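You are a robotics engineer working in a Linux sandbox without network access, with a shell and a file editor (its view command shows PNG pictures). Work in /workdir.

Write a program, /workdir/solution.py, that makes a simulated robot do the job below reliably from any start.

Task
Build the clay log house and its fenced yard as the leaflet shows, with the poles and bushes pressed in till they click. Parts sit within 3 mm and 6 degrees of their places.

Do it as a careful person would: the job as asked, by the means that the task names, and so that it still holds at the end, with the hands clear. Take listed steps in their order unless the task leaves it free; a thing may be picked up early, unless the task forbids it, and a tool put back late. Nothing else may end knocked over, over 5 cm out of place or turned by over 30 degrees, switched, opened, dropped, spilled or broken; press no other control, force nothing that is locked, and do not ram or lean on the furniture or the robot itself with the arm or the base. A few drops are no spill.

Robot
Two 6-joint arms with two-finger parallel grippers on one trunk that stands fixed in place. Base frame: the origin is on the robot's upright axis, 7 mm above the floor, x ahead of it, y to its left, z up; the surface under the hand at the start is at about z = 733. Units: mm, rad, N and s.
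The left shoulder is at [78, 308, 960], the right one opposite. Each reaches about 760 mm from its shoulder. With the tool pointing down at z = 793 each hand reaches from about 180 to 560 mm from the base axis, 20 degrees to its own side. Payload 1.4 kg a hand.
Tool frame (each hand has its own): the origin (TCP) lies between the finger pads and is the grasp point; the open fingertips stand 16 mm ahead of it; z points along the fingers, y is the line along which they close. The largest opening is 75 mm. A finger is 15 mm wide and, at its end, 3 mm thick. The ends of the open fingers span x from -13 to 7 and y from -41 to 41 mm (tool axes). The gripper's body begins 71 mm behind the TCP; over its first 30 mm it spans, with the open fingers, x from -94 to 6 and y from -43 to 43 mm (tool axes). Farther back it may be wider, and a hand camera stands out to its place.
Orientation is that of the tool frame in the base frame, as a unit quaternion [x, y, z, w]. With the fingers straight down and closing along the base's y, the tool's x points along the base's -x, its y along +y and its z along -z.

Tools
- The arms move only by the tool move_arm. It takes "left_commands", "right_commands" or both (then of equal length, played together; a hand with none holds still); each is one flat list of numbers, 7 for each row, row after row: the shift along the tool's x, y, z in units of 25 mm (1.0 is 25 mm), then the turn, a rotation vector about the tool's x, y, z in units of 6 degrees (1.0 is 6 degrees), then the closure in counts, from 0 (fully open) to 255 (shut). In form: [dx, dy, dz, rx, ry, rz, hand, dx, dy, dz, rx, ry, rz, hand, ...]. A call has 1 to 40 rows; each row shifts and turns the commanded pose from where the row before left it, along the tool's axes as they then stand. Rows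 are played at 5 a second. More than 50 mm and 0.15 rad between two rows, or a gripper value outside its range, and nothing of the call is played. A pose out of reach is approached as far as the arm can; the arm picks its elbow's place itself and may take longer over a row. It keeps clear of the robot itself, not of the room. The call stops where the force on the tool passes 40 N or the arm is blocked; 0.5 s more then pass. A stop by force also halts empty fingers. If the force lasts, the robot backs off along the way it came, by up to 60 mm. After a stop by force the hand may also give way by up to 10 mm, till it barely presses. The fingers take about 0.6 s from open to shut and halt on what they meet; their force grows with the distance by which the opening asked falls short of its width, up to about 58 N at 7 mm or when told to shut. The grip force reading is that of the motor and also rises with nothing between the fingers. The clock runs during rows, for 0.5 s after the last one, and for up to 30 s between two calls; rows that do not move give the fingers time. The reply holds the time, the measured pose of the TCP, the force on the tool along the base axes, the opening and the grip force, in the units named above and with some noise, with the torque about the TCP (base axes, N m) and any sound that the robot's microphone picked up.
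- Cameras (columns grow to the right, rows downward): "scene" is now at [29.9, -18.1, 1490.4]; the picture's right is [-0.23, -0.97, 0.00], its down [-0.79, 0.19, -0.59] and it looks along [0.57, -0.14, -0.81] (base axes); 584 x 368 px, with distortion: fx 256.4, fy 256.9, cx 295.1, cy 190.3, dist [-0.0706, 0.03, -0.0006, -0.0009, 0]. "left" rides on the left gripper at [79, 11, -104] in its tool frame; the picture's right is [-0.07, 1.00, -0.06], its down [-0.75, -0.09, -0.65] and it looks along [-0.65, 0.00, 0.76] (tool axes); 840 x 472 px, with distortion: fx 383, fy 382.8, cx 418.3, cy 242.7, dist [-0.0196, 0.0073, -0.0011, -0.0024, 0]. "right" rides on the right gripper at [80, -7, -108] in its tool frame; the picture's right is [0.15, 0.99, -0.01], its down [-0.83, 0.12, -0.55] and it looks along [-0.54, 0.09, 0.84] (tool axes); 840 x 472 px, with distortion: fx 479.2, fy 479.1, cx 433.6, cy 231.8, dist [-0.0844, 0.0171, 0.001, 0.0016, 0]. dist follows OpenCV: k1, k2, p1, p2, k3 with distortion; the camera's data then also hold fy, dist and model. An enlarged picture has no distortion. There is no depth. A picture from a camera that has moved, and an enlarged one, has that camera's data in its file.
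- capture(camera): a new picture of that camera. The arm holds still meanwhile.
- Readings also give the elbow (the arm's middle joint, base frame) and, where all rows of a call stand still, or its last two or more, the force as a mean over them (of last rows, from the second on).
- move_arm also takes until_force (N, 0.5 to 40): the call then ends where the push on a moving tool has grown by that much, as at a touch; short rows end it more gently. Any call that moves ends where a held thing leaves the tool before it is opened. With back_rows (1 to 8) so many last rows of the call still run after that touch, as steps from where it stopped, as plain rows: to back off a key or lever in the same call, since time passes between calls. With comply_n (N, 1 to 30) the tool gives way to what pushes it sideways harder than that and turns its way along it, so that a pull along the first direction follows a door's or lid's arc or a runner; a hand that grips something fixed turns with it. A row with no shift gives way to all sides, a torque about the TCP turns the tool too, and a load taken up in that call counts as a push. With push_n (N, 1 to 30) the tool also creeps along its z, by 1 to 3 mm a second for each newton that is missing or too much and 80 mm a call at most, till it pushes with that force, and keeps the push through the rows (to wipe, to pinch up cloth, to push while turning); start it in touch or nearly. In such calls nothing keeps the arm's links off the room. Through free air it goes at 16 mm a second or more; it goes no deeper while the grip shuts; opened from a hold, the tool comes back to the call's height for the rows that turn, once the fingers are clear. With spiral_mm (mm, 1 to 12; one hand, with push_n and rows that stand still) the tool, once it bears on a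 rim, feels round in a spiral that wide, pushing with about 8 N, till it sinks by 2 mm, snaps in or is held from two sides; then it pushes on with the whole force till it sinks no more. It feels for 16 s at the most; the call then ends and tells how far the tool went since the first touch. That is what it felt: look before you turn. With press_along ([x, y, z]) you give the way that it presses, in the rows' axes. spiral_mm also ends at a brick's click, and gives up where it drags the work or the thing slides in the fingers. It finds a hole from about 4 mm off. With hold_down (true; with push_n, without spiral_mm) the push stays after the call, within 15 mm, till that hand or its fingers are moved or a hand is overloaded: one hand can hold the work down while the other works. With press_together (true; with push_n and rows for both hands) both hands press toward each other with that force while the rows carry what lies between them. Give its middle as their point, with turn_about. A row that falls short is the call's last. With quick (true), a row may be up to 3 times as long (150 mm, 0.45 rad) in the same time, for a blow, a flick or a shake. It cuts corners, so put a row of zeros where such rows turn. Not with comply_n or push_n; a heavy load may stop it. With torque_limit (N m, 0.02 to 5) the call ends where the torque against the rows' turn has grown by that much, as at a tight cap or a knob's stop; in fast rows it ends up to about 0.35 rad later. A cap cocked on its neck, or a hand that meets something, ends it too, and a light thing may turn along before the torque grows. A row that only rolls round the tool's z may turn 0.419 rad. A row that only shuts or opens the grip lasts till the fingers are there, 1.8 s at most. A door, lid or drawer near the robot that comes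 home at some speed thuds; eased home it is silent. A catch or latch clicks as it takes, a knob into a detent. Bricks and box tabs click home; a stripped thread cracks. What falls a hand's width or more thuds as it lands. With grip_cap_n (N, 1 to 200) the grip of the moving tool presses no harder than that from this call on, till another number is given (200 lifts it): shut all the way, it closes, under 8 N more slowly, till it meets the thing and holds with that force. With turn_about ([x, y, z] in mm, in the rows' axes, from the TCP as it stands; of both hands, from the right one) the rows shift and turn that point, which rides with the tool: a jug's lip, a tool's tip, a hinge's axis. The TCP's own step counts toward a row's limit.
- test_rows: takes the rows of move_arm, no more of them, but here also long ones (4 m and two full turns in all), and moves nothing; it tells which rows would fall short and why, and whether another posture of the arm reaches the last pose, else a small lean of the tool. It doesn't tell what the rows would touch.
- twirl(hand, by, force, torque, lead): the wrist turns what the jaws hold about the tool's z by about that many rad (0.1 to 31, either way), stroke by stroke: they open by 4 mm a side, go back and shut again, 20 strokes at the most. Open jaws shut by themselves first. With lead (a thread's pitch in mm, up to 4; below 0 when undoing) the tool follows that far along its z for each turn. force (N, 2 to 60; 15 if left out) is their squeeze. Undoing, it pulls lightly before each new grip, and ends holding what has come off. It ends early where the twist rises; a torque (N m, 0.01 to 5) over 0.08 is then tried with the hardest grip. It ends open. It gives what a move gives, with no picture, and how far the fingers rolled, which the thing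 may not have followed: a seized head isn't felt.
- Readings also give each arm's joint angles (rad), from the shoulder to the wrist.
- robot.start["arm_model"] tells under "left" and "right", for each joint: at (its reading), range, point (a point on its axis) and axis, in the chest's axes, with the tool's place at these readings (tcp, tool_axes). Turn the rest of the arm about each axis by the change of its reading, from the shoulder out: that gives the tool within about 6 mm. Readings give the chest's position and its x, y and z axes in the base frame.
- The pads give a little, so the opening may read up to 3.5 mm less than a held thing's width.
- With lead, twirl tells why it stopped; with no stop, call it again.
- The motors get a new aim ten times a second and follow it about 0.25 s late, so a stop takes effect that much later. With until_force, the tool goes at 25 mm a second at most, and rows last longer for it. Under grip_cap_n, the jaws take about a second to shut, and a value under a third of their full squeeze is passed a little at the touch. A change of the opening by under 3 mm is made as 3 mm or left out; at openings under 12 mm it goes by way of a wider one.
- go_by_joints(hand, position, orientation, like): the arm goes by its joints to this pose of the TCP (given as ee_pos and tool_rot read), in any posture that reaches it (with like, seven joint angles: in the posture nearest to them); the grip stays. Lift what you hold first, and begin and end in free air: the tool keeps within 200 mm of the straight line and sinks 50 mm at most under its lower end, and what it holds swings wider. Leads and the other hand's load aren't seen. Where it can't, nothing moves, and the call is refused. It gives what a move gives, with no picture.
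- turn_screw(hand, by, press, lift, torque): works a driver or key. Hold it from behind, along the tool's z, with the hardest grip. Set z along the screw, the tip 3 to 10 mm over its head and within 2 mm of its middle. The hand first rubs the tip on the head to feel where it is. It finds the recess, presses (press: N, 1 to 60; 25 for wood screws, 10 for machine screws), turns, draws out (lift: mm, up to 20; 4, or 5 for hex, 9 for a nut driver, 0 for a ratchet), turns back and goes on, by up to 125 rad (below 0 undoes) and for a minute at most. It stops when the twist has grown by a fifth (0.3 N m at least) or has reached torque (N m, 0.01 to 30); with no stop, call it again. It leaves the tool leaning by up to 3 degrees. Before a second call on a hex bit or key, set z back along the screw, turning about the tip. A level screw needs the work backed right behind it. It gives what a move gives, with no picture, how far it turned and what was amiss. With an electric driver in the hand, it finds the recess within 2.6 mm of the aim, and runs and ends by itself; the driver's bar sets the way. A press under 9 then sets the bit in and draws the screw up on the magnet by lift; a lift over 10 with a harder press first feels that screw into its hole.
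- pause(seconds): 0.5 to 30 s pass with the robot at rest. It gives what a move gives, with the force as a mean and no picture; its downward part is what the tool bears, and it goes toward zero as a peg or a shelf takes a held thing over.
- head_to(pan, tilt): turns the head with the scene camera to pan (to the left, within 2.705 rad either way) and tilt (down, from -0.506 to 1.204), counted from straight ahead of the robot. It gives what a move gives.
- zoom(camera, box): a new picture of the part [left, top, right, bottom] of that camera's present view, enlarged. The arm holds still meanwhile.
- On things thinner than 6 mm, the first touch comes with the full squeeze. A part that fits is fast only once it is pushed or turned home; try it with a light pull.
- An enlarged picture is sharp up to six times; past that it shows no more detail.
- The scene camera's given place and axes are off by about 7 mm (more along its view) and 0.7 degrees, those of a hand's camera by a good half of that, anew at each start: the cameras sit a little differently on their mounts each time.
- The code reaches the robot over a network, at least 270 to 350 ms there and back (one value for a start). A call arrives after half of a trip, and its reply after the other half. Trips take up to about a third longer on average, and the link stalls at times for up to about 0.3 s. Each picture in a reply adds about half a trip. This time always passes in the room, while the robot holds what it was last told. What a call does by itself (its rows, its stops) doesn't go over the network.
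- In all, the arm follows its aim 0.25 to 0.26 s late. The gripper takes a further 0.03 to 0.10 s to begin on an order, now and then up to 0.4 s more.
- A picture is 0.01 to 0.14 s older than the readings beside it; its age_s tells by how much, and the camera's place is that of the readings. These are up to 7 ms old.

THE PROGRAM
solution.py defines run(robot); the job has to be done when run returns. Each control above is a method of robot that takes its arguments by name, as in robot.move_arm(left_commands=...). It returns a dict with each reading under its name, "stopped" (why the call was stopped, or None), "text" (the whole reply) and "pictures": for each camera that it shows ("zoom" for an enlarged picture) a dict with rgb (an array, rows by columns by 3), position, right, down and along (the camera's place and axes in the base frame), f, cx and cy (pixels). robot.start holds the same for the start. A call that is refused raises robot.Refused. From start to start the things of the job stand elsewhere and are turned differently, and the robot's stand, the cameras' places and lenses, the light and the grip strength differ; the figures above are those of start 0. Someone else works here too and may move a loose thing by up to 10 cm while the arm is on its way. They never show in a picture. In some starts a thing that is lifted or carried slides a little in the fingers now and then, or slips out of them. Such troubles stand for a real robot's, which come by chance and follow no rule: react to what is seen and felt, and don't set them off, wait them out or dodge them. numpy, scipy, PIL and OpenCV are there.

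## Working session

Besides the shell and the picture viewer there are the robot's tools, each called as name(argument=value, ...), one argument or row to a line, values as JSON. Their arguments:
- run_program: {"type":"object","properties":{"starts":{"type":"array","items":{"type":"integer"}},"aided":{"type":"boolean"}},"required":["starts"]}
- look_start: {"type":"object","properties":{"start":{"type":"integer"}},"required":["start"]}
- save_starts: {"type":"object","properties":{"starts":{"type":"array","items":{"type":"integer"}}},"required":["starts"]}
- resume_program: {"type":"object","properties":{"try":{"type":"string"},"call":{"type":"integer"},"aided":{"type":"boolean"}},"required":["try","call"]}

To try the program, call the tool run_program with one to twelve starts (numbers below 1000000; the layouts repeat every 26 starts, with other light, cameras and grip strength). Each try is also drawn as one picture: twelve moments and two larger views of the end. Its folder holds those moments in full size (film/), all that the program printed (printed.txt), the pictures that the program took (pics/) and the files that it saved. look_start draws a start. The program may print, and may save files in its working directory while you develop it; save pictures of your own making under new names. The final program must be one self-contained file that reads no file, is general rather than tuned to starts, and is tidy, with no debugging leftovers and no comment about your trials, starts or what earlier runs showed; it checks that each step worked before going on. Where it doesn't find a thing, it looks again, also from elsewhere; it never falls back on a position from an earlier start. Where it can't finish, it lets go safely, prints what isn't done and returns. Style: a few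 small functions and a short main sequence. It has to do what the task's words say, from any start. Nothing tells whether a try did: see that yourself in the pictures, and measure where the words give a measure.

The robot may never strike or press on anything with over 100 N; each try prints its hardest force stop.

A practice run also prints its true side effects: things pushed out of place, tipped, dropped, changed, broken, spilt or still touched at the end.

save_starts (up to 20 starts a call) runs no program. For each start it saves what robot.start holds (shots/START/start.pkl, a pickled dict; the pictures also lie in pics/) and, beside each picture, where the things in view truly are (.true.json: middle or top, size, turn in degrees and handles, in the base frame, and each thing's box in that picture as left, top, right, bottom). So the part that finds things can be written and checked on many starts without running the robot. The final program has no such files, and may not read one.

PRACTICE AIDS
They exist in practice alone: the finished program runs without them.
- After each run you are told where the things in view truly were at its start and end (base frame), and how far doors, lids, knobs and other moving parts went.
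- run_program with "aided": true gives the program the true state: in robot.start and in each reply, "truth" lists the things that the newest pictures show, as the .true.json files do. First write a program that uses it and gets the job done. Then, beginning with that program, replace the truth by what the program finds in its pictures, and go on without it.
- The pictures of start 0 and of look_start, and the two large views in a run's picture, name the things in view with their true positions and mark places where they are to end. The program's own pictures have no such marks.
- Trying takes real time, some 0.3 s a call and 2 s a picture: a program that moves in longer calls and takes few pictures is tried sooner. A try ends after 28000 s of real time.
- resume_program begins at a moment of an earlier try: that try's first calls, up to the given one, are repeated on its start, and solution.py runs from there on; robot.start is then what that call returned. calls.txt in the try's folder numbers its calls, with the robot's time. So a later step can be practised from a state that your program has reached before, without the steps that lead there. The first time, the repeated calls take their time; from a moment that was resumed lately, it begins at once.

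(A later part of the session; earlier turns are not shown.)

```bash
cd /workdir && cat src/f_*.py src/g_*.py
```

```text
# ---------------------------------------------------------------- what lies on the table

def colour_doubt(view, thing, floor, grass):
    """How far the colours within a thing's outline are from what they should be; grass is the lawn's colour."""
    def area(pieces):
        return view.mask([np.maximum(apply(thing.pose, piece), (-np.inf, -np.inf, floor)) for piece in pieces])

    covered, doubts = view.cover.copy(), []
    for stuff, pieces in reversed(SHAPES[thing.kind].items()):
        colours = view.colours[cv2.erode(area(pieces), np.ones((3, 3))) > covered]
        covered |= area(pieces)
        if len(colours) < 100 * view.scale(thing.pose[:3, 3]) ** 2:
            continue
        tone, (greenest, reddest) = np.median(colours, 0), np.percentile(colours[:, 0], (3, 97))
        doubts.append(0 if grass is None else norm((tone - grass)[::2] - np.clip((tone - grass)[::2], *TONES[stuff])))
        if stuff == 'roses' or thing.kind == 'window wall':
            doubts.append(max(0, 0.6 - (reddest - greenest)))
        elif stuff == 'clay':
            doubts.append(max(0, (norm(colours - tone, axis=1) > 0.25).mean() - 0.08, tone[0] - greenest - 0.45))
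        if thing.kind == 'doorway wall':
            gap = view.colours[area(logs(-11, 11, 0, 1, 2)) > cv2.dilate(covered, np.ones((3, 3)))]
            doubts.append(0.5 * max(0, (norm(gap - tone, axis=1) < 0.2).sum() / (len(gap) + 10) - 0.4))
    return sum(doubts or [1])


def rated(views, kind, guess, spread, floor=0, grass=None):
    """How well a part suits the pictures near a guess, in outline and colours, and the part as fitted."""
    score, pose = fit(views, kind, guess, spread, floor)
    thing = Thing(kind, pose)
    facing = max(views, key=lambda view: abs(unit(apply(inv(pose), view.pose[:3, 3]))[1]))
    return score / (1 + (colour_doubt(facing, thing, floor, grass) / 0.15) ** 2), thing


def best_first(options):
    return sorted(options, key=lambda option: -option[0])


def paper_and_cloth(plan):
    """Marks what is as white as the leaflet, or blue, with the print between."""
    far = plan.rgb[:230, 400:1200, 2]
    white = np.median(plan.colours[:230, 400:1200][far >= np.percentile(far, 85)], 0)
    pale = (plan.colours[..., 0] < white[0] + 0.06) & (plan.colours[..., 1] > white[1] - 0.1) & (plan.cover == 0)
    pale = cv2.morphologyEx(pale.astype(np.uint8), cv2.MORPH_OPEN, np.ones((7, 7)))
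    return cv2.dilate(cv2.morphologyEx(pale, cv2.MORPH_CLOSE, np.ones((81, 81))), np.ones((9, 9)))


def table_top(plan):
    """Marks the table, as far as it has the colour that it has round the boards."""
    colours, away = blur(plan.colours, 3), cv2.distanceTransform(1 - plan.cover, cv2.DIST_L2, 3)
    alike = (norm(colours - np.median(colours[abs(away - 40) < 30], 0), axis=2) < 0.09) & (away < 280)
    alike = cv2.morphologyEx(alike.astype(np.uint8), cv2.MORPH_OPEN, np.ones((15, 15))) | (away < 30)
    labels = cv2.connectedComponents(alike)[1]
    corners = cv2.convexHull(np.argwhere(labels == np.median(labels[away == 0]))[:, ::-1].astype(np.int32))
    return cv2.fillConvexPoly(np.zeros_like(plan.cover), corners, 1)


def find_room_wall(plan, height):
    """The wall that rises at the table's left edge."""
    ahead, across = np.mgrid[-200:200:8, 370:800:2]
    best = (0.04, 800, 0)
    for slope in np.arange(-0.4, 0.4, 0.008):
        points = np.dstack([500 + ahead, np.minimum(across + slope * ahead, 795), np.full(ahead.shape, height)])
        strips = sample(plan.colours, plan.project(points))
        steps = np.percentile(norm(strips[:, 3:] - strips[:, :-3], axis=2), 20, axis=0)
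        best = max(best, (steps.max(), across[0, steps.argmax() + 1], slope))
    return Thing('room wall', shift(500, best[1], height) @ turn('z', heading((1, best[2]))))


def find_rack(plan, kind, height):
    turns = range(0, 180 if kind == 'wall rack' else 360, 2)
    rough = search(plan, kind, [shift(480, 0, height) @ turn('z', yaw) for yaw in turns], 700, 3)[0][1]
    poses = [rough @ turn('z', flip + yaw / 2) for flip in (0, 180) for yaw in range(-4, 5)]
    return Thing(kind, search(plan, kind, poses, 8)[0][1])


def rack_near(view, rack):
    """A rack's pose, not far from where it is thought to be, or None."""
    score, pose = search(view, rack.kind, [rack.pose @ turn('z', yaw / 2) for yaw in range(-50, 51)], 50)[0]
    DBG(' rack', score, difference(pose, rack.pose))
    return pose if score > 0.3 else None


def find_seated(plan, racks, wanted, grass):
    """Those of the wanted parts that stand in the racks."""
    options, found = [], []
    for rack in racks:
        for kinds, seat in SEATS[rack.kind]:
            play, spread = (16, (4, 1, 0.5, 4, 0.5, 1)) if kinds == WALLS else (2, (1, 1, 0.5, 1, 1, 1))
            options += [rated([plan], kind, search(plan, kind, [rack.pose @ seat], play)[0][1], spread,
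                              rack.pose[2, 3] + RACK_TOP + 1, grass) for kind in set(kinds) & set(wanted)]
    for score, part in best_first(options):
        free = all(norm(part.pose[:3, 3] - other.pose[:3, 3]) > 35 for other in found)
        if score > 0.25 and free and [other.kind for other in found].count(part.kind) < wanted.count(part.kind):
            found.append(part)
    return found


def find_loose(plan, kind, height, grass):
    """The likeliest place where a part of this kind lies about, with its score."""
    found, kept = [], []
    for (rest, turns), x, y in product(RESTS[kind], range(250, 740, 160), range(-560, 700, 160)):
        poses = [shift(x, y, height + 6) @ turn('z', yaw) @ rest for yaw in turns]
        found += search(plan, kind, poses, 85, 2)[:2]
    for _, pose in best_first(found):
        if len(kept) < 10 and all(norm(difference(pose, other)) > 20 for other in kept):
            kept.append(pose)
    return best_first(rated([plan], kind, pose, (5, 5, 6, 4, 4, 5), 0, grass) for pose in kept)[0]


class Scene:
    """What is known of the table: the lawn with what is built on it, the racks and the parts that still wait."""

    def __init__(self, head, lawn):
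        self.head, self.lawn = head, lawn
        self.height = lawn.pose[2, 3] - LAWN_THICKNESS
        self.built, self.racks, self.parts, self.table = [], [], [], 0
        self.margin = 15  # by how many mm things should lie within reach
        self.fixtures = [Thing('table', shift(z=self.height)), Thing('trunk', np.eye(4))]

    @property
    def house(self):
        dowels = [('dowel', shift(*foot)) for foot in DOWELS]
        return [self.lawn] + [Thing(kind, self.lawn.pose @ place) for kind, place in dowels + self.built]

    @property
    def things(self):
        return self.fixtures + self.house + self.racks + self.parts

    @property
    def missing(self):
        known = [kind for kind, _ in self.built] + [part.kind for part in self.parts]
        return list((Counter(KIT) - Counter(known)).elements())

    def support(self, points):
        """The height of the table or the board under each point."""
        rises = [thickness * (abs(apply(inv(board.pose), points))[..., :2] < HALVES[board.kind]).all(-1)
                 for board, thickness in zip([self.lawn, *self.racks], (LAWN_THICKNESS, RACK_TOP, RACK_TOP))]
        return self.height + np.max(rises, 0)

    def riders(self, board):
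        return [part for part in self.parts if (abs(apply(inv(board.pose), part.middle))[:2] < HALVES[board.kind]).all()]

    def move(self, board, pose):
        """Notes that a board has gone to another place, with what is on it."""
        change = shift(z=(board.pose - pose)[2, 3]) @ upright(pose) @ inv(board.pose)
        for thing in [*self.riders(board), board]:
            thing.pose = change @ thing.pose

    def track(self, board):
        """Looks where a board is now."""
        for times in (4.5, 3):
            view = self.head.look(board.pose[:3, 3], times)
            view.hide(all_pieces(self.house + self.fixtures[1:2]))
            seen = board.seen_in(view) if board is self.lawn else rack_near(view, board)
            if seen is not None:
                return self.move(board, seen)
        raise Lost(f'the {board.kind} is not in sight')

    def survey(self):
        self.track(self.lawn)
        self.read(self.head.survey(self.height))
        SURVEYED(self)

    def read(self, plan):
        """Finds the racks and the parts anew in a plan of the table."""
        self.racks, self.parts = [], []
        self.fixtures[2:] = self.fixtures[2:] or [find_room_wall(plan, self.height)]
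        for kind in SEATS:
            plan.hide(all_pieces(self.house + self.racks))
            self.racks.append(find_rack(plan, kind, self.height))
        plan.hide(all_pieces(self.house + self.racks))
        self.plan, self.paper = plan, paper_and_cloth(plan)
        self.table = self.table | table_top(plan)
        grass = np.median(plan.colours[plan.mask(self.house[0].pieces) > 0], 0)
        self.gather(plan, ['roof half'], grass, self.paper)
        self.parts += find_seated(plan, self.racks, self.missing, grass)
        self.gather(plan, RESTS, grass, self.paper)

    def gather(self, plan, kinds, grass, ignored):
        """Looks for the missing parts of these kinds anywhere in a plan."""
        for kind in kinds:
            while True:
                plan.hide(all_pieces(self.house + self.parts + self.fixtures[1:2]))
                plan.cover |= ignored
                score, part = find_loose(plan, kind, self.height, grass) if kind in self.missing else (0, None)
                if score < 0.17:
                    break
                points = np.vstack(part.pieces)
                level = part.pose[2, 3] + (self.support(points) - points[:, 2]).max() - 7 * (kind == 'bush')
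                part.pose[:3, 3] = plan.ground(plan.project(part.pose[:3, 3]), level)
                if kind == 'bush':
                    part.pose = shift(*part.pose[:3, 3]) @ BALL_LYING
                self.parts.append(part)

# ---------------------------------------------------------------- keeping clear

FACETS = unit(np.array([(x, y, z) for x, y, z in product((-3, 0, 3), (-3, 0, 3), (-4, 0, 4))
                        if 0 < np.count_nonzero((x, y, z)) < 3], float))


@lru_cache(None)
def extents(kind):
    return (np.vstack(pieces_of(kind, np.eye(4))) @ FACETS.T).max(0)


@lru_cache(None)
def hand_balls(opening):
    """Middles and radii of balls that fill the fingers, the gripper's body and the camera."""
    balls = [(-44, 0, -140, 45), (*CAMERA, 30), (35, 0, -125, 25), *product((-62, -26), (-32, 32), [-100], [36])]
    for z, side in product((14.5, 11, 7, 2, -4, -11, -19, -28, -38, -50), (-1, 1)):
        radius, back = np.interp(z, (-60, 16), (12.5, 1.5)), np.interp(z, (-60, -32, 16), (-94, -50, -6))
        balls += [(x, side * (opening / 2 + radius), z, radius) for x in np.linspace(back + radius, 7 - radius, 5)]
    return np.array(balls)


def arm_balls(arm, angles, opening):
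    balls, links = hand_balls(round(opening)), arm.links(angles)
    limbs = np.linspace(links[:-1], links[1:], 5)[1:].reshape(-1, 3)
    return np.vstack([np.c_[apply(arm.forward(angles), balls[:, :3]), balls[:, 3]], np.insert(limbs, 3, 45, 1)])


def hand_pieces(tool, width):
    """The fingers and the gripper's body, for hiding in pictures."""
    finger = np.vstack([block((back, 7), (0, thick), (z,)) for back, thick, z in ((-7, 3, 16), (-50, 17, -32))])
    root = np.vstack([finger[4:], block((-94, 7), (0, 28), (-60, -75))])
    jaws = [(piece + (0, width / 2 + 0.5, 0)) * (1, side, 1) for piece in (finger, root) for side in (-1, 1)]
    return [apply(tool, piece) for piece in (*jaws, block((-94, 6), (-45, 45), (-71, -110)))]


def screens(thing, others, eye):
    """What of the other things may stand between a thing and an eye."""
    corners, eye, found = np.vstack(pieces_of(thing.kind, np.eye(4))), apply(inv(thing.pose), eye), []
    for piece, axis in product(all_pieces(others), np.vstack([np.eye(3), -np.eye(3)])):
        piece, level = apply(inv(thing.pose), piece), (corners @ axis).max()
        if eye @ axis > level and (piece @ axis).max() > level:
            found.append(apply(thing.pose, piece + np.outer((level - piece @ axis).clip(0), axis)))
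    return found


def gap_between(balls, others):
    return (norm(balls[:, None, :3] - others[:, :3], axis=2) - balls[:, 3:] - others[:, 3]).min(1)


class Obstacles:
    """Things, each wrapped in a few planes."""

    def __init__(self, things, left_out=None):
        self.planes = np.array([np.c_[FACETS, -extents(thing.kind)] @ inv(thing.pose)
                                for thing in things if thing is not left_out])

    def gaps(self, points):
        return (self.planes @ np.insert(points, 3, 1, 1).T).max(1).min(0)

    def clearance(self, balls):
        """The least gap to any ball; the large ones have to keep farther off."""
        return (self.gaps(balls[:, :3]) - 1.25 * balls[:, 3]).min()


# ---------------------------------------------------------------- choosing grips

GRIPS = {  # thickness, height of the fingertips, and their places along the part
    'lower side wall': (11, 18, (0, -15, 15)), 'window wall': (11, 10, (0, -15, 15)), 'gable': (11, 38, (0, -14, 14)),
    'plain end wall': (11, 19, (0, -20, 20)), 'doorway wall': (11, 19, (-21, 21)), 'door': (6, 9, (0,)),
    'short fence': (6.4, 9, (0,)), 'long fence': (6.4, 6, (-11, 11)), 'pole': (12, 36, (0,)), 'dowel': (4, 22, (0,)),
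    'beam': (10, 1.5, (0, -10, 10)), 'roof half': (12, 49.5, (0, -10, 10)), 'bush': (22, 12, (0,))}
ROUND = ('pole', 'bush', 'dowel')
PITCHES = (-30, -20, -10, 0, 10, 20, 30, 38, 46, 53)


class Grip:
    """The tool's pose in a part's frame, the width that it holds, and how much less sure it is than the best."""

    def __init__(self, spot, yaw, pitch, width, cost, depth=16):
        self.pose = spot @ turn('z', yaw) @ turn('y', -pitch) @ DOWN @ shift(z=-depth)
        self.width, self.opening, self.cost = width, min(width + 16, 75), cost


Hold = namedtuple('Hold', 'cost arm grip part pose')  # an arm with a grip on a part that is in this pose


@lru_cache(None)
def grips_for(kind):
    width, height, offsets = GRIPS[kind]
    if kind == 'bush':
        return [Grip(inv(BALL_LYING) @ shift(z=height), yaw, pitch, width, 0, 10)
                for yaw in range(0, 360, 15) for pitch in PITCHES]
    grips = [Grip(turn('z', yaw) @ shift(offset, 0, height + abs(pitch) / 12), 0, pitch, width, rank)
             for yaw in range(0, 360, 30 if kind in ROUND else 180) for pitch in PITCHES
             for rank, offset in enumerate(offsets)]
    if kind == 'roof half':
        grips += [Grip(shift(0, y, 42 - 0.75 * abs(y)), yaw, pitch, 50, 8 + abs(y) / 10)
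                  for y, yaw, pitch in product((-30, 0, 30), (-90, 90), PITCHES)]
    return grips


def turns_of(kind, pose):
    """The poses that come to the same as this one."""
    return [pose @ turn('z', yaw) for yaw in range(0, 360, 30 if kind in ROUND else 360 if kind == 'roof half' else 180)]


def awkwardness(arm, tool, opening, obstacles):
    """How hard it is to come straight down to a pose; infinite where it cannot be done."""
    poses, (pitch, lean) = [shift(z=height) @ tool for height in (0, 50)], np.degrees(np.arcsin(-tool[2, :2].clip(-1, 1)))
    slack = arm.slack(poses[0]) if abs(lean) < 22 and tool[2, 2] < -0.5 else -1
    if slack < 0 or arm.slack(poses[1]) < 0:
        return np.inf
    balls = np.vstack([arm_balls(arm, arm.inverse(pose), opening) for pose in poses])
    clearance = obstacles.clearance(balls + (0, 0, 4, 0))
    if clearance < 1:
        return np.inf
    return max(0, 25 - slack) / 5 + max(0, 5 - clearance) + ((pitch - 8) / 25) ** 2 + abs(lean) / 5


def cheapest_first(options):
    return sorted((option for option in options if option[0] < np.inf), key=lambda option: option[0])


def all_holds(arms, part):
    return [Hold(grip.cost, arm, grip, part, part.pose) for arm in arms for grip in grips_for(part.kind)]


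def carried(holds, poses, obstacles):
    """Those of the holds that also work with the part in one of these poses, the easiest first."""
    found = []
    for hold in holds:
        costs = [awkwardness(hold.arm, pose @ hold.grip.pose, hold.grip.opening, obstacles) for pose in poses]
        found.append(hold._replace(cost=hold.cost + min(costs), pose=poses[np.argmin(costs)]))
    return cheapest_first(found)


def takings(arms, things, part):
    """The holds by which a part can be lifted from where it is."""
    obstacles = Obstacles(things, part)
    if obstacles.gaps(np.vstack([part.points + (0, 0, height) for height in (16, 30, 45)])).min() < -2:
        return []
    return carried(all_holds(arms, part), [part.pose], obstacles)


def moves(arms, things, parts, targets):
    """The ways to take one of the parts to one of the targets, the easiest first."""
    return cheapest_first(chain(*(carried(takings(arms, things, part), targets, Obstacles(things, part))
                                  for part in parts)))


# ---------------------------------------------------------------- choosing places

def footprint(things, ways=((0, 0),), margin=0):
    """The ground that things cover at these shifts and between them."""
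    corners = np.vstack(all_pieces(things))[:, :2].astype(np.float32)
    offsets = np.array(ways)[:, None] + margin * FACETS[:, :2]
    return cv2.convexHull((cv2.convexHull(corners) + offsets.reshape(-1, 2)).reshape(-1, 2).astype(np.float32))


def overlap(ground, other):
    return cv2.intersectConvexConvex(ground, other)[0] > 150


def resting_places(scene, part, lanes):
    """Poses, each with a cost, in which a part lies free on the table or the yard rack, outside these lanes."""
    def corners(ground):
        return scene.plan.project(np.insert(ground[:, 0], 2, scene.height, 1)).round().astype(np.int32)

    free, found = (scene.table > scene.paper).astype(np.uint8), []
    others = [other for other in [scene.lawn, scene.racks[0], *scene.parts] if other is not part]
    for ground in [*lanes, *(footprint([other]) for other in others)]:
        cv2.fillConvexPoly(free, corners(ground), 0)
    cv2.polylines(free, [corners(footprint(scene.racks[1:]))], True, 0, 3)
    room = cv2.distanceTransform(free, cv2.DIST_L2, 3)
    spots = np.array(list(product(range(240, 600, 15), range(-600, 601, 15), [scene.height])))
    for yaw in range(0, 360, 30):
        rest = turn('z', yaw) @ (BALL_LYING if part.kind == 'bush' else np.eye(4))
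        rooms = sample(room, scene.plan.project(spots[:, None] + apply(rest, marks(part.kind)) * (1, 1, 0))).min(1)
        costs = (45 - rooms).clip(0) / 8 + norm(spots - part.pose[:3, 3], axis=1) / 150
        found += [(cost, shift(*spot[:2], scene.support(spot)) @ rest) for cost, spot in zip(costs[rooms > 12], spots[rooms > 12])]
    return cheapest_first(found)


def way_to_rest(holds, places, obstacles, onward=None):
    """The easiest way to lay a part down at one of the places, or None; from there one of the onward holds has to work."""
    best = []
    for cost, pose in places:
        if best and cost + holds[0].cost > best[0].cost - 3:
            break
        near = [[hold for hold in group if 170 < norm((pose[:3, 3] - hold.arm.shoulder)[:2]) < 520][:40]
                for group in (holds, onward or [])]
        there = carried(near[0], [pose], obstacles)[:1] if near[1] or not onward else []
        further = carried(near[1], [pose], obstacles) if there and onward else []
        if there and (further or not onward):
            cost += further[0].cost - onward[0].cost if onward else 0
            best = cheapest_first([*best, there[0]._replace(cost=there[0].cost + cost)])
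    return best[0] if best else None


def overreach(arm, kind, pose, ways):
    """By how many mm a part is too far off for an arm, roughly, at each of these shifts."""
    sight = pose[:2, 3] + ways - arm.shoulder[:2]
    lengthwise = 0.7 if kind in ROUND else (unit(sight) @ pose[:2, 0]) ** 2
    return norm(sight, axis=1) - 480 - 75 * lengthwise


def nearer(arms, thing):
    return min(arms, key=lambda arm: norm(thing.pose[:3, 3] - arm.shoulder))


def handy(scene, arm, kind, poses, others, limit):
    """Whether an arm holds a part with ease in one of these poses."""
    obstacles = Obstacles(scene.fixtures + others)
    return any(grip.cost + awkwardness(arm, pose @ grip.pose, grip.opening, obstacles) < limit * 15 / scene.margin
               for grip in grips_for(kind) for pose in poses)


def lawn_ways(scene, arms):
    """Shifts of the lawn, the best first, each with its cost: the arms should reach the places of their parts."""
    ways = np.vstack([(0, 0), list(product(range(310, 450, 10), range(-140, 180, 10))) - scene.lawn.pose[:2, 3]])
    excess, house, fine = [np.full(len(ways), -scene.margin)], scene.house, True
    for kind, place in list(chain(*STEPS))[len(scene.built):]:
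        pose = scene.lawn.pose @ place
        source = next((part for part in scene.parts if part.kind == kind == 'bush'), scene.racks[kind not in WALLS])
        excess += [overreach(nearer(arms, source), kind, pose, ways), 255 - pose[0, 3] - ways[:, 0]]
        fine = fine and handy(scene, nearer(arms, source), kind, turns_of(kind, pose), house, 1.5)
        house.append(Thing(kind, pose))
    return rated_ways(ways, np.max(excess, 0) + scene.margin, fine)


def rack_ways(scene, arms, rack):
    """Shifts of a rack, the best first, each with its cost: its parts should come within reach."""
    ways, arm, parts = np.array(list(product(range(-200, 41, 10), range(-120, 121, 10)))), nearer(arms, rack), scene.riders(rack)
    points = apply(rack.pose @ shift(z=-RACK_TOP), marks('wall rack')) + np.insert(ways, 2, 0, 1)[:, None]
    fouled = (sample(scene.paper | 1 - scene.table, scene.plan.project(points), 1) + (points[..., 0] < 215)).sum(1)
    ways = ways[fouled <= fouled[~ways.any(1)]]
    excess = [overreach(arm, part.kind, part.pose, ways) + scene.margin - 30 for part in parts]
    fine = all(handy(scene, arm, part.kind, [part.pose], [rack], 4) for part in parts)
    return rated_ways(ways, 2 * np.max([np.zeros(len(ways)), *excess], 0), fine)


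def rated_ways(ways, excess, fine):
    """A board that is fine where it lies may stay at no cost; very short ways are left out."""
    lengths = norm(ways, axis=1)
    costs = np.where(lengths > 0, excess + lengths / 20 + 8, excess * (not fine))
    return sorted((cost, tuple(way)) for cost, way in zip(costs, ways) if not 0 < norm(way) < 20)


def arrangement(scene, arms):
    """The shifts that bring the lawn and the racks within reach, in an order in which they do not meet."""
    def swept(board, *ways):
        return cv2.convexHull(np.vstack([grounds[board] + np.float32(way) for way in ways]))

    lawn, best, least = scene.lawn, [], np.inf
    grounds = {board: footprint([board]) for board in (lawn, *scene.racks)}
    options = {rack: rack_ways(scene, arms, rack) for rack in scene.racks}
    for total, way in lawn_ways(scene, arms):
        if total >= least:
            break
        moves = [(lawn, way)]
        for rack in scene.racks:
            for (cost, own), first in product(options[rack], (False, True)):
                beyond = own + 15 * unit(np.array(own))
                if not (any(way) and overlap(swept(lawn, 15 * unit(np.array(way)), way), swept(rack, own if first else (0, 0)))
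                        or any(own) and overlap(swept(rack, beyond - own, beyond), swept(lawn, (0, 0) if first else way))):
                    moves.insert(0 if first else len(moves), (rack, own))
                    total += cost
                    break
        if len(moves) == 3 and total < least:
            best, least = moves, total
    return [(board, np.array(way)) for board, way in best if any(way)]
```

```bash
cd /workdir && cat src/h_*.py src/i_*.py
```

```text
# ---------------------------------------------------------------- moving about, looking and taking

LOW_VIEWS, HIGH_VIEWS = list(product((260, 320, 400), (25, 35, 50))), list(product((220, 280), (45, 60, 75)))


class Hand(Arm):
    """An arm at work in the scene."""

    def __init__(self, robot, name):
        super().__init__(robot, name)
        self.scene = self.other = self.load = None
        self.error = np.eye(4)  # takes the arm's poses to where its camera finds them, beside the lawn

    @property
    def tool(self):
        return self.error @ self.pose

    @property
    def held(self):
        return Thing(self.load.kind, self.tool @ self.load.pose)

    def holding(self, pose):
        """The arm's pose that brings the load to this one."""
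        return inv(self.error) @ pose @ inv(self.load.pose)

    def bulk(self):
        """The larger balls that fill the arm; with a load, also where it will be when it has set that down."""
        balls = arm_balls(self, self.angles, self.width)
        balls = balls[balls[:, 3] > 7]
        return np.vstack([balls, balls - (0, 0, 50, 0)]) if self.load else balls

    def room(self, angles, obstacles, others):
        """How far the arm and its load would stay from things and from the other arm."""
        balls = arm_balls(self, angles, self.width)
        apart = gap_between(balls[balls[:, 3] > 7], others).min()
        if self.load:
            balls = np.vstack([balls, np.insert(apply(self.forward(angles), self.load.points), 3, 0, 1)])
        return min(obstacles.clearance(balls), apart - 50)

    def route(self, goal):
        """The stops on the lowest clear way to a pose, or None."""
        obstacles, others, routes = Obstacles(self.scene.things), self.other.bulk(), []
        for detour, level in product(([], [self.parked]), self.scene.height + np.array([0, 120, 170, 230, 300, 380])):
            up, over = [[shift(z=level - end[2, 3]) @ end] * int(end[2, 3] < level - 15) for end in (self.pose, goal)]
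            stops = [self.inverse(pose) for pose in (self.pose, *up, *detour, *over, goal)]
            stops = np.clip(stops, JOINT_LOW + 0.06, JOINT_HIGH - 0.06)
            path = np.linspace(stops[:-1], stops[1:], 14, axis=1).reshape(-1, 6)
            rooms = np.array([self.room(angles, obstacles, others) for angles in path])
            ends = [rooms[k] - 3 + 60 * norm(path - path[k], axis=1) for k in (0, -1)]
            if (rooms > np.min(ends, 0).clip(max=25)).all():
                return stops[1:]
            if rooms.min() > min(0, rooms[0] - 3):
                routes.append((rooms.min(), stops[1:]))
        return best_first(routes)[0][1] if routes else None

    def travel(self, *goals):
        """Goes to the first of these poses to which there is a way."""
        for goal in goals:
            stops = [] if norm(difference(goal, self.pose)) < 12 else self.route(goal)
            if stops is not None:
                for angles in stops:
                    self.jump(angles)
                return
        raise Trouble(f'the {self.name} arm finds no clear way')

    def park(self):
        self.travel(self.parked)

    def viewpoints(self, thing, earlier, stands):
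        """Poses from which the camera sees a thing well, and from another side than these earlier cameras."""
        points, middle, others, options = thing.points, thing.middle, self.other.bulk(), []
        obstacles, blinds = Obstacles(self.scene.things), Obstacles(self.scene.things, thing)
        fingers = arm_balls(self.other, self.other.angles, self.other.width)
        for (distance, dip), bearing in product(stands, range(-180, 180, 15)):
            pose = self.gazing(middle, distance, bearing, dip)
            if self.slack(pose) > 0 and self.room(self.inverse(pose), obstacles, others) > 25:
                eye = apply(pose, self.mount[:3, 3])
                sights = (points[:, None] + unit(eye - middle) * np.arange(12, distance, 14)[:, None]).reshape(-1, 3)
                gaps = gap_between(np.insert(sights, 3, 3, 1), fingers[fingers[:, 3] > 4])
                free = (np.minimum(blinds.gaps(sights), gaps).reshape(len(points), -1) > 0).all(1)
                alike = np.cos(np.radians([heading(middle - camera[:3, 3]) - bearing for camera in earlier]))
                options.append((5 * free.mean() - (3 + 0.7 * alike) @ alike ** 4 - distance / 200 - dip / 60
                                - 0.3 * norm(self.inverse(pose) - self.angles), pose))
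        return [pose for _, pose in best_first(options)[:8]]

    def picture(self, points):
        """A picture that takes in these points."""
        whole = View(None, self.lens, self.pose @ self.mount)
        pixels = whole.project(points).clip(0, 2 * self.lens[:2, 2])
        middle = whole.pose[:3, 3] + 200 * whole.ray((pixels.min(0) + pixels.max(0)) / 2)
        return self.look(middle, (np.ptp(pixels, axis=0) / (3.5, 2) + 1).max() / whole.scale(middle))

    def screened(self, view, thing):
        """The picture with the hands and whatever stands before a thing marked."""
        others = [other for other in self.scene.house[1:] + self.scene.parts if other is not thing]
        view.hide(screens(thing, others + self.scene.fixtures[1:2], view.pose[:3, 3])
                  + hand_pieces(view.pose @ inv(self.mount), self.width)
                  + hand_pieces(self.other.tool, self.other.width))
        return view

    def close_up(self, part):
        return self.screened(self.picture(np.vstack(part.points[:, None] + 25 * FACETS)), part)

    def lawn_view(self, thing):
        """A picture of a thing over the lawn, with the camera located by the lawn; None if that fails."""
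        lawn = self.scene.lawn
        view = self.picture(np.vstack([*thing.pieces, *lawn.pieces]))
        seen = lawn.seen_in(view)
        DBG(' lawn', self.name, None if seen is None else difference(seen, lawn.pose))
        if seen is None:
            return None
        if norm(difference(seen, lawn.pose)) > 8:
            self.scene.move(lawn, seen)
            raise Lost('the lawn has moved')
        self.error = lawn.pose @ inv(seen)
        view.pose = self.error @ view.pose
        return view

    def examine(self, part, grip):
        """Finds a part's exact pose from several sides, and stays above it."""
        above, views = shift(z=50) @ part.pose @ grip.pose, []
        self.other.park()
        for stands in [LOW_VIEWS] * 3 if part.kind == 'bush' else [HIGH_VIEWS]:
            self.travel(*self.viewpoints(part, [above @ self.mount, *(view.pose for view in views)], stands))
            views.append(self.close_up(part))
        self.travel(above)
        views.append(self.close_up(part))
        score, found = located(views, part, (6, 6, 2.5, 4, 4, 5), self.scene.support(part.middle))
        if score < 0.2:
            raise Lost(f'the {part.kind} is not where it was')
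        if part.kind == 'bush':
            middle = shift(*(found.pose @ BALL_MIDDLE)[:3, 3])
            axis = righted(views, middle @ inv(BALL_MIDDLE), 51)[:3, 2]
            found.pose = middle @ turn('z', heading(axis)) @ turn('y', np.degrees(np.arccos(axis[2]))) @ inv(BALL_MIDDLE)
            LOCATED(views, part, None, 0, found, score, [])
        part.pose = found.pose

    def lower(self, tool, opening):
        """Brings the fingers down to a pose from above."""
        self.other.park()
        self.travel(shift(z=50) @ tool)
        self.opening = opening
        self.slide(shift(z=28) @ tool, 8)
        self.settle(shift(z=28) @ tool, (2, 2, 6, 2, 2, 2))
        self.slide(tool, 10)
        self.settle(tool, 1.5)

    def grasp(self, thing, grip):
        self.lower(thing.pose @ grip.pose, grip.opening)
        self.set_jaws(0)
        DBG('gripped', difference(self.pose, thing.pose @ grip.pose), self.width)
        if not -3 < self.width - grip.width < 3:
            raise Lost(f'the fingers miss the {thing.kind}')

    def take(self, part, grip):
        self.grasp(part, grip)
        slip = untwist(inv(self.pose) @ part.pose @ grip.pose) * (1, 0, 1, 0, 1, 0)
        self.load, self.error = Thing(part.kind, twist(slip) @ inv(grip.pose)), np.eye(4)
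        self.scene.parts.remove(part)
        self.slide(shift(z=60) @ self.pose, 10)

    def lay_down(self, pose):
        self.error = np.eye(4)
        self.travel(self.holding(shift(z=50) @ pose))
        self.slide(self.holding(shift(z=10) @ pose), 10)
        self.settle(self.holding(shift(z=8) @ pose), (3, 3, 4, 2, 2, 3))
        self.slide(self.holding(pose), 4, (0, 0, -3))
        self.scene.parts.append(self.held)
        self.let_go()

    def let_go(self):
        self.set_jaws(self.width + 14)
        self.load = None
        self.slide(shift(z=50) @ self.pose, 10)
        self.set_jaws(75)


def located(views, part, spread, floor):
    """A part's pose from close pictures, with its score; it is known to about this spread along its own axes."""
    if part.kind == 'bush':
        score, ball = located(views, Thing('ball', part.pose), [spread[0]] * 3 + [0.1] * 3, floor)
        return score, Thing('bush', ball.pose)
    middle, spread = shift(*marks(part.kind).mean(0)), np.array(spread)
    axis = np.eye(6)[3 + spread[3:].argmax()] * spread
    turned = [part.pose @ middle @ twist(share * axis) @ inv(middle) for share in np.linspace(-2, 2, 7)]
    sights = [search(view, part.kind, turned, 16, 1)[0][1] for view in views]
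    guesses = [part.pose]
    for chosen in [*zip(zip(views, sights)), zip(views, sights)]:
        weight, pull = np.diag(1 / spread[:3] ** 2), np.zeros(3)
        for view, sight in chosen:
            ray = unit(apply(inv(sight @ middle), view.pose[:3, 3]))
            across = np.eye(3) - np.outer(ray, ray)
            weight, pull = weight + across, pull + across @ (inv(part.pose) @ sight)[:3, 3]
        guesses.append(shift(*apply(part.pose, np.linalg.solve(weight, pull)) - sight[:3, 3]) @ sight)
    options = [rated(views, part.kind, guess, spread / 2, floor + 1) for guess in guesses]
    odd = [norm(untwist(inv(part.pose) @ found.pose) / spread) for _, found in options]
    score, found = best_first((score / (1 + (off / 8) ** 2), found) for (score, found), off in zip(options, odd))[0]
    LOCATED(views, part, spread, floor, found, score, options)
    return score, found


# ---------------------------------------------------------------- fitting parts

ENTRIES = {  # heights over the seat: where a part comes between others, where it has to be in line; its leading point
    'lower side wall': (60, 60, (0, 0, 0)), 'window wall': (24, 24, (0, 0, 0)), 'gable': (18, 6, (0, 0, 18)),
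    'plain end wall': (33, 33, (0, 0, 27)), 'doorway wall': (33, 33, (0, 0, 27)), 'door': (8, 8, (10, 0, -8)),
    'short fence': (8, 8, (0, 0, -8)), 'long fence': (8, 8, (0, 0, -8)), 'pole': (7, 7, (0, 0, -7)),
    'bush': (7, 7, (0, 0, -7)), 'beam': (9, 7, (0, 0, 0)), 'roof half': (8, 5, (0, 0, 25))}
CLICKING = ('pole', 'bush')


class Fitting:
    """One hand sets its load into a seat, while the other watches."""

    def __init__(self, hand, seat):
        self.hand, self.seat, self.kind = hand, seat, hand.load.kind
        self.stands = []  # from where the other hand has looked

    def views(self, thing, anew):
        """More and more pictures of a thing: the hand's own, then the other's from one side after another."""
        hand, watcher, views = self.hand, self.hand.other, []
        for number, looker in enumerate((hand, watcher, watcher, watcher)):
            if number > (0 if anew else 1):
                watcher.travel(*watcher.viewpoints(thing(), [hand.pose @ hand.mount, *self.stands[-2:]], LOW_VIEWS))
                self.stands.append(watcher.pose @ watcher.mount)
            view = looker.lawn_view(thing())
            if view:
                views.append(looker.screened(view, thing()))
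                if len(views) > 1 + (self.kind == 'bush'):
                    yield views

    def sight(self, thing, spread, anew):
        """Where the part is, beside the lawn."""
        options = [(0, None)]
        for views in self.views(thing, anew):
            options.append(located(views, thing(), spread, self.hand.scene.lawn.pose[2, 3]))
            if options[-1][0] > 0.45:
                break
        score, found = best_first(options)[0]
        if score < 0.2:
            raise Lost(f'the {self.kind} is not made out')
        if self.kind == 'bush':
            found.pose = righted(views, found.pose, 0)
            LOCATED(views, thing(), None, 0, found, score, [])
        return found.pose

    def measure(self, anew):
        """Looks how the load lies in the fingers."""
        hand = self.hand
        spread = (3, 3, 4, 4, 4, 0.1) if self.kind in ROUND else (4, 1.5, 4, 1.5, 4, 1.5)
        pose = self.sight(lambda: hand.held, spread, anew)
        hand.load.pose = inv(hand.tool) @ pose

    @property
    def height(self):
        return (self.hand.held.pose - self.seat)[2, 3]

    def press(self):
        """Pushes the load home; tells whether it got there."""
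        hand = self.hand
        if self.height > 12:
            hand.slide(hand.holding(shift(z=10) @ self.seat), 10)
            if self.height > 20:
                raise Trouble(f'something is in the way of the {self.kind}')
        for force in (10, 18, 26, 33) if self.kind in CLICKING else (5, 10, 15):
            hand.slide(hand.holding(self.seat), 10, (0, 0, -force))
            DBG(' pushed', force, untwist(inv(self.seat) @ hand.held.pose), hand.reply[hand.name + '_wrist_force'], SOUND(hand.reply))
            if 'snap' in hand.reply['text'] if self.kind in CLICKING else self.height < 1.5:
                return True
        return False

    def enter(self):
        """Feels whether the load has found its way in."""
        hand, depth = self.hand, ENTRIES[self.kind][1] - 3
        if self.kind == 'door':
            hand.slide(hand.holding(shift(z=5) @ self.seat), 5, 3 * self.seat[:3, 0] - (0, 0, 4))
        if self.height > depth:
            hand.slide(shift(z=-2) @ hand.pose, 5, (0, 0, -7))
            DBG(' probed', untwist(inv(self.seat) @ hand.held.pose), hand.reply[hand.name + '_wrist_force'])
        return self.height < depth

    def insert(self):
        """Comes down onto the seat again and again, each time corrected by how far it missed, till the part is in."""
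        hand, (clear, entry, tip) = self.hand, ENTRIES[self.kind]
        tip = shift(*tip)
        goal = shift(z=entry) @ self.seat @ tip
        if self.kind == 'door':
            goal = goal @ shift(x=-3) @ turn('y', 14)
        hand.travel(hand.holding(shift(z=clear - entry + 30) @ goal @ inv(tip)))
        self.measure(True)
        aim = shift(z=clear - entry + 5) @ goal
        hand.stroke(hand.holding(aim @ inv(tip)), 16)
        trim = difference(aim, hand.held.pose @ tip)
        DBG(' trim', trim)
        for attempt in range(14):
            spot = shift(*apply(turn('z', 137.5 * attempt), (0.45 * max(0, attempt - 2) ** 0.5, 0, 0))) @ goal
            hand.stroke(hand.holding(nudged(shift(z=-8) @ spot, trim) @ inv(tip)), clear - entry + 24)
            miss = difference(spot, hand.held.pose @ tip)
            DBG(' landed', untwist(inv(goal) @ hand.held.pose @ tip), hand.reply[hand.name + '_wrist_force'])
            if norm(miss[:2]) < 4 and self.enter() and self.press():
                return
            trim += miss * (0.7, 0.7, 0, 0, 0, 0.7)
            hand.slide(shift(z=clear + 12 - self.height) @ hand.pose, 8)
            if attempt % 2:
                self.measure(True)
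        raise Trouble(f'the {self.kind} does not go in')

    def release(self):
        """Lets go, and looks whether the part has stayed in its place."""
        part = Thing(self.kind, self.seat)
        self.hand.scene.parts.append(part)
        self.hand.let_go()
        if self.kind not in CLICKING:
            part.pose = self.sight(lambda: part, (2, 2, 2, 2, 2, 2), False)
        off = difference(part.pose, self.seat)
        if norm(off[:3]) > 2.3 or norm(off[3:]) > 4:
            raise Trouble(f'the {self.kind} has not stayed in its place')
        self.hand.scene.parts.remove(part)
```

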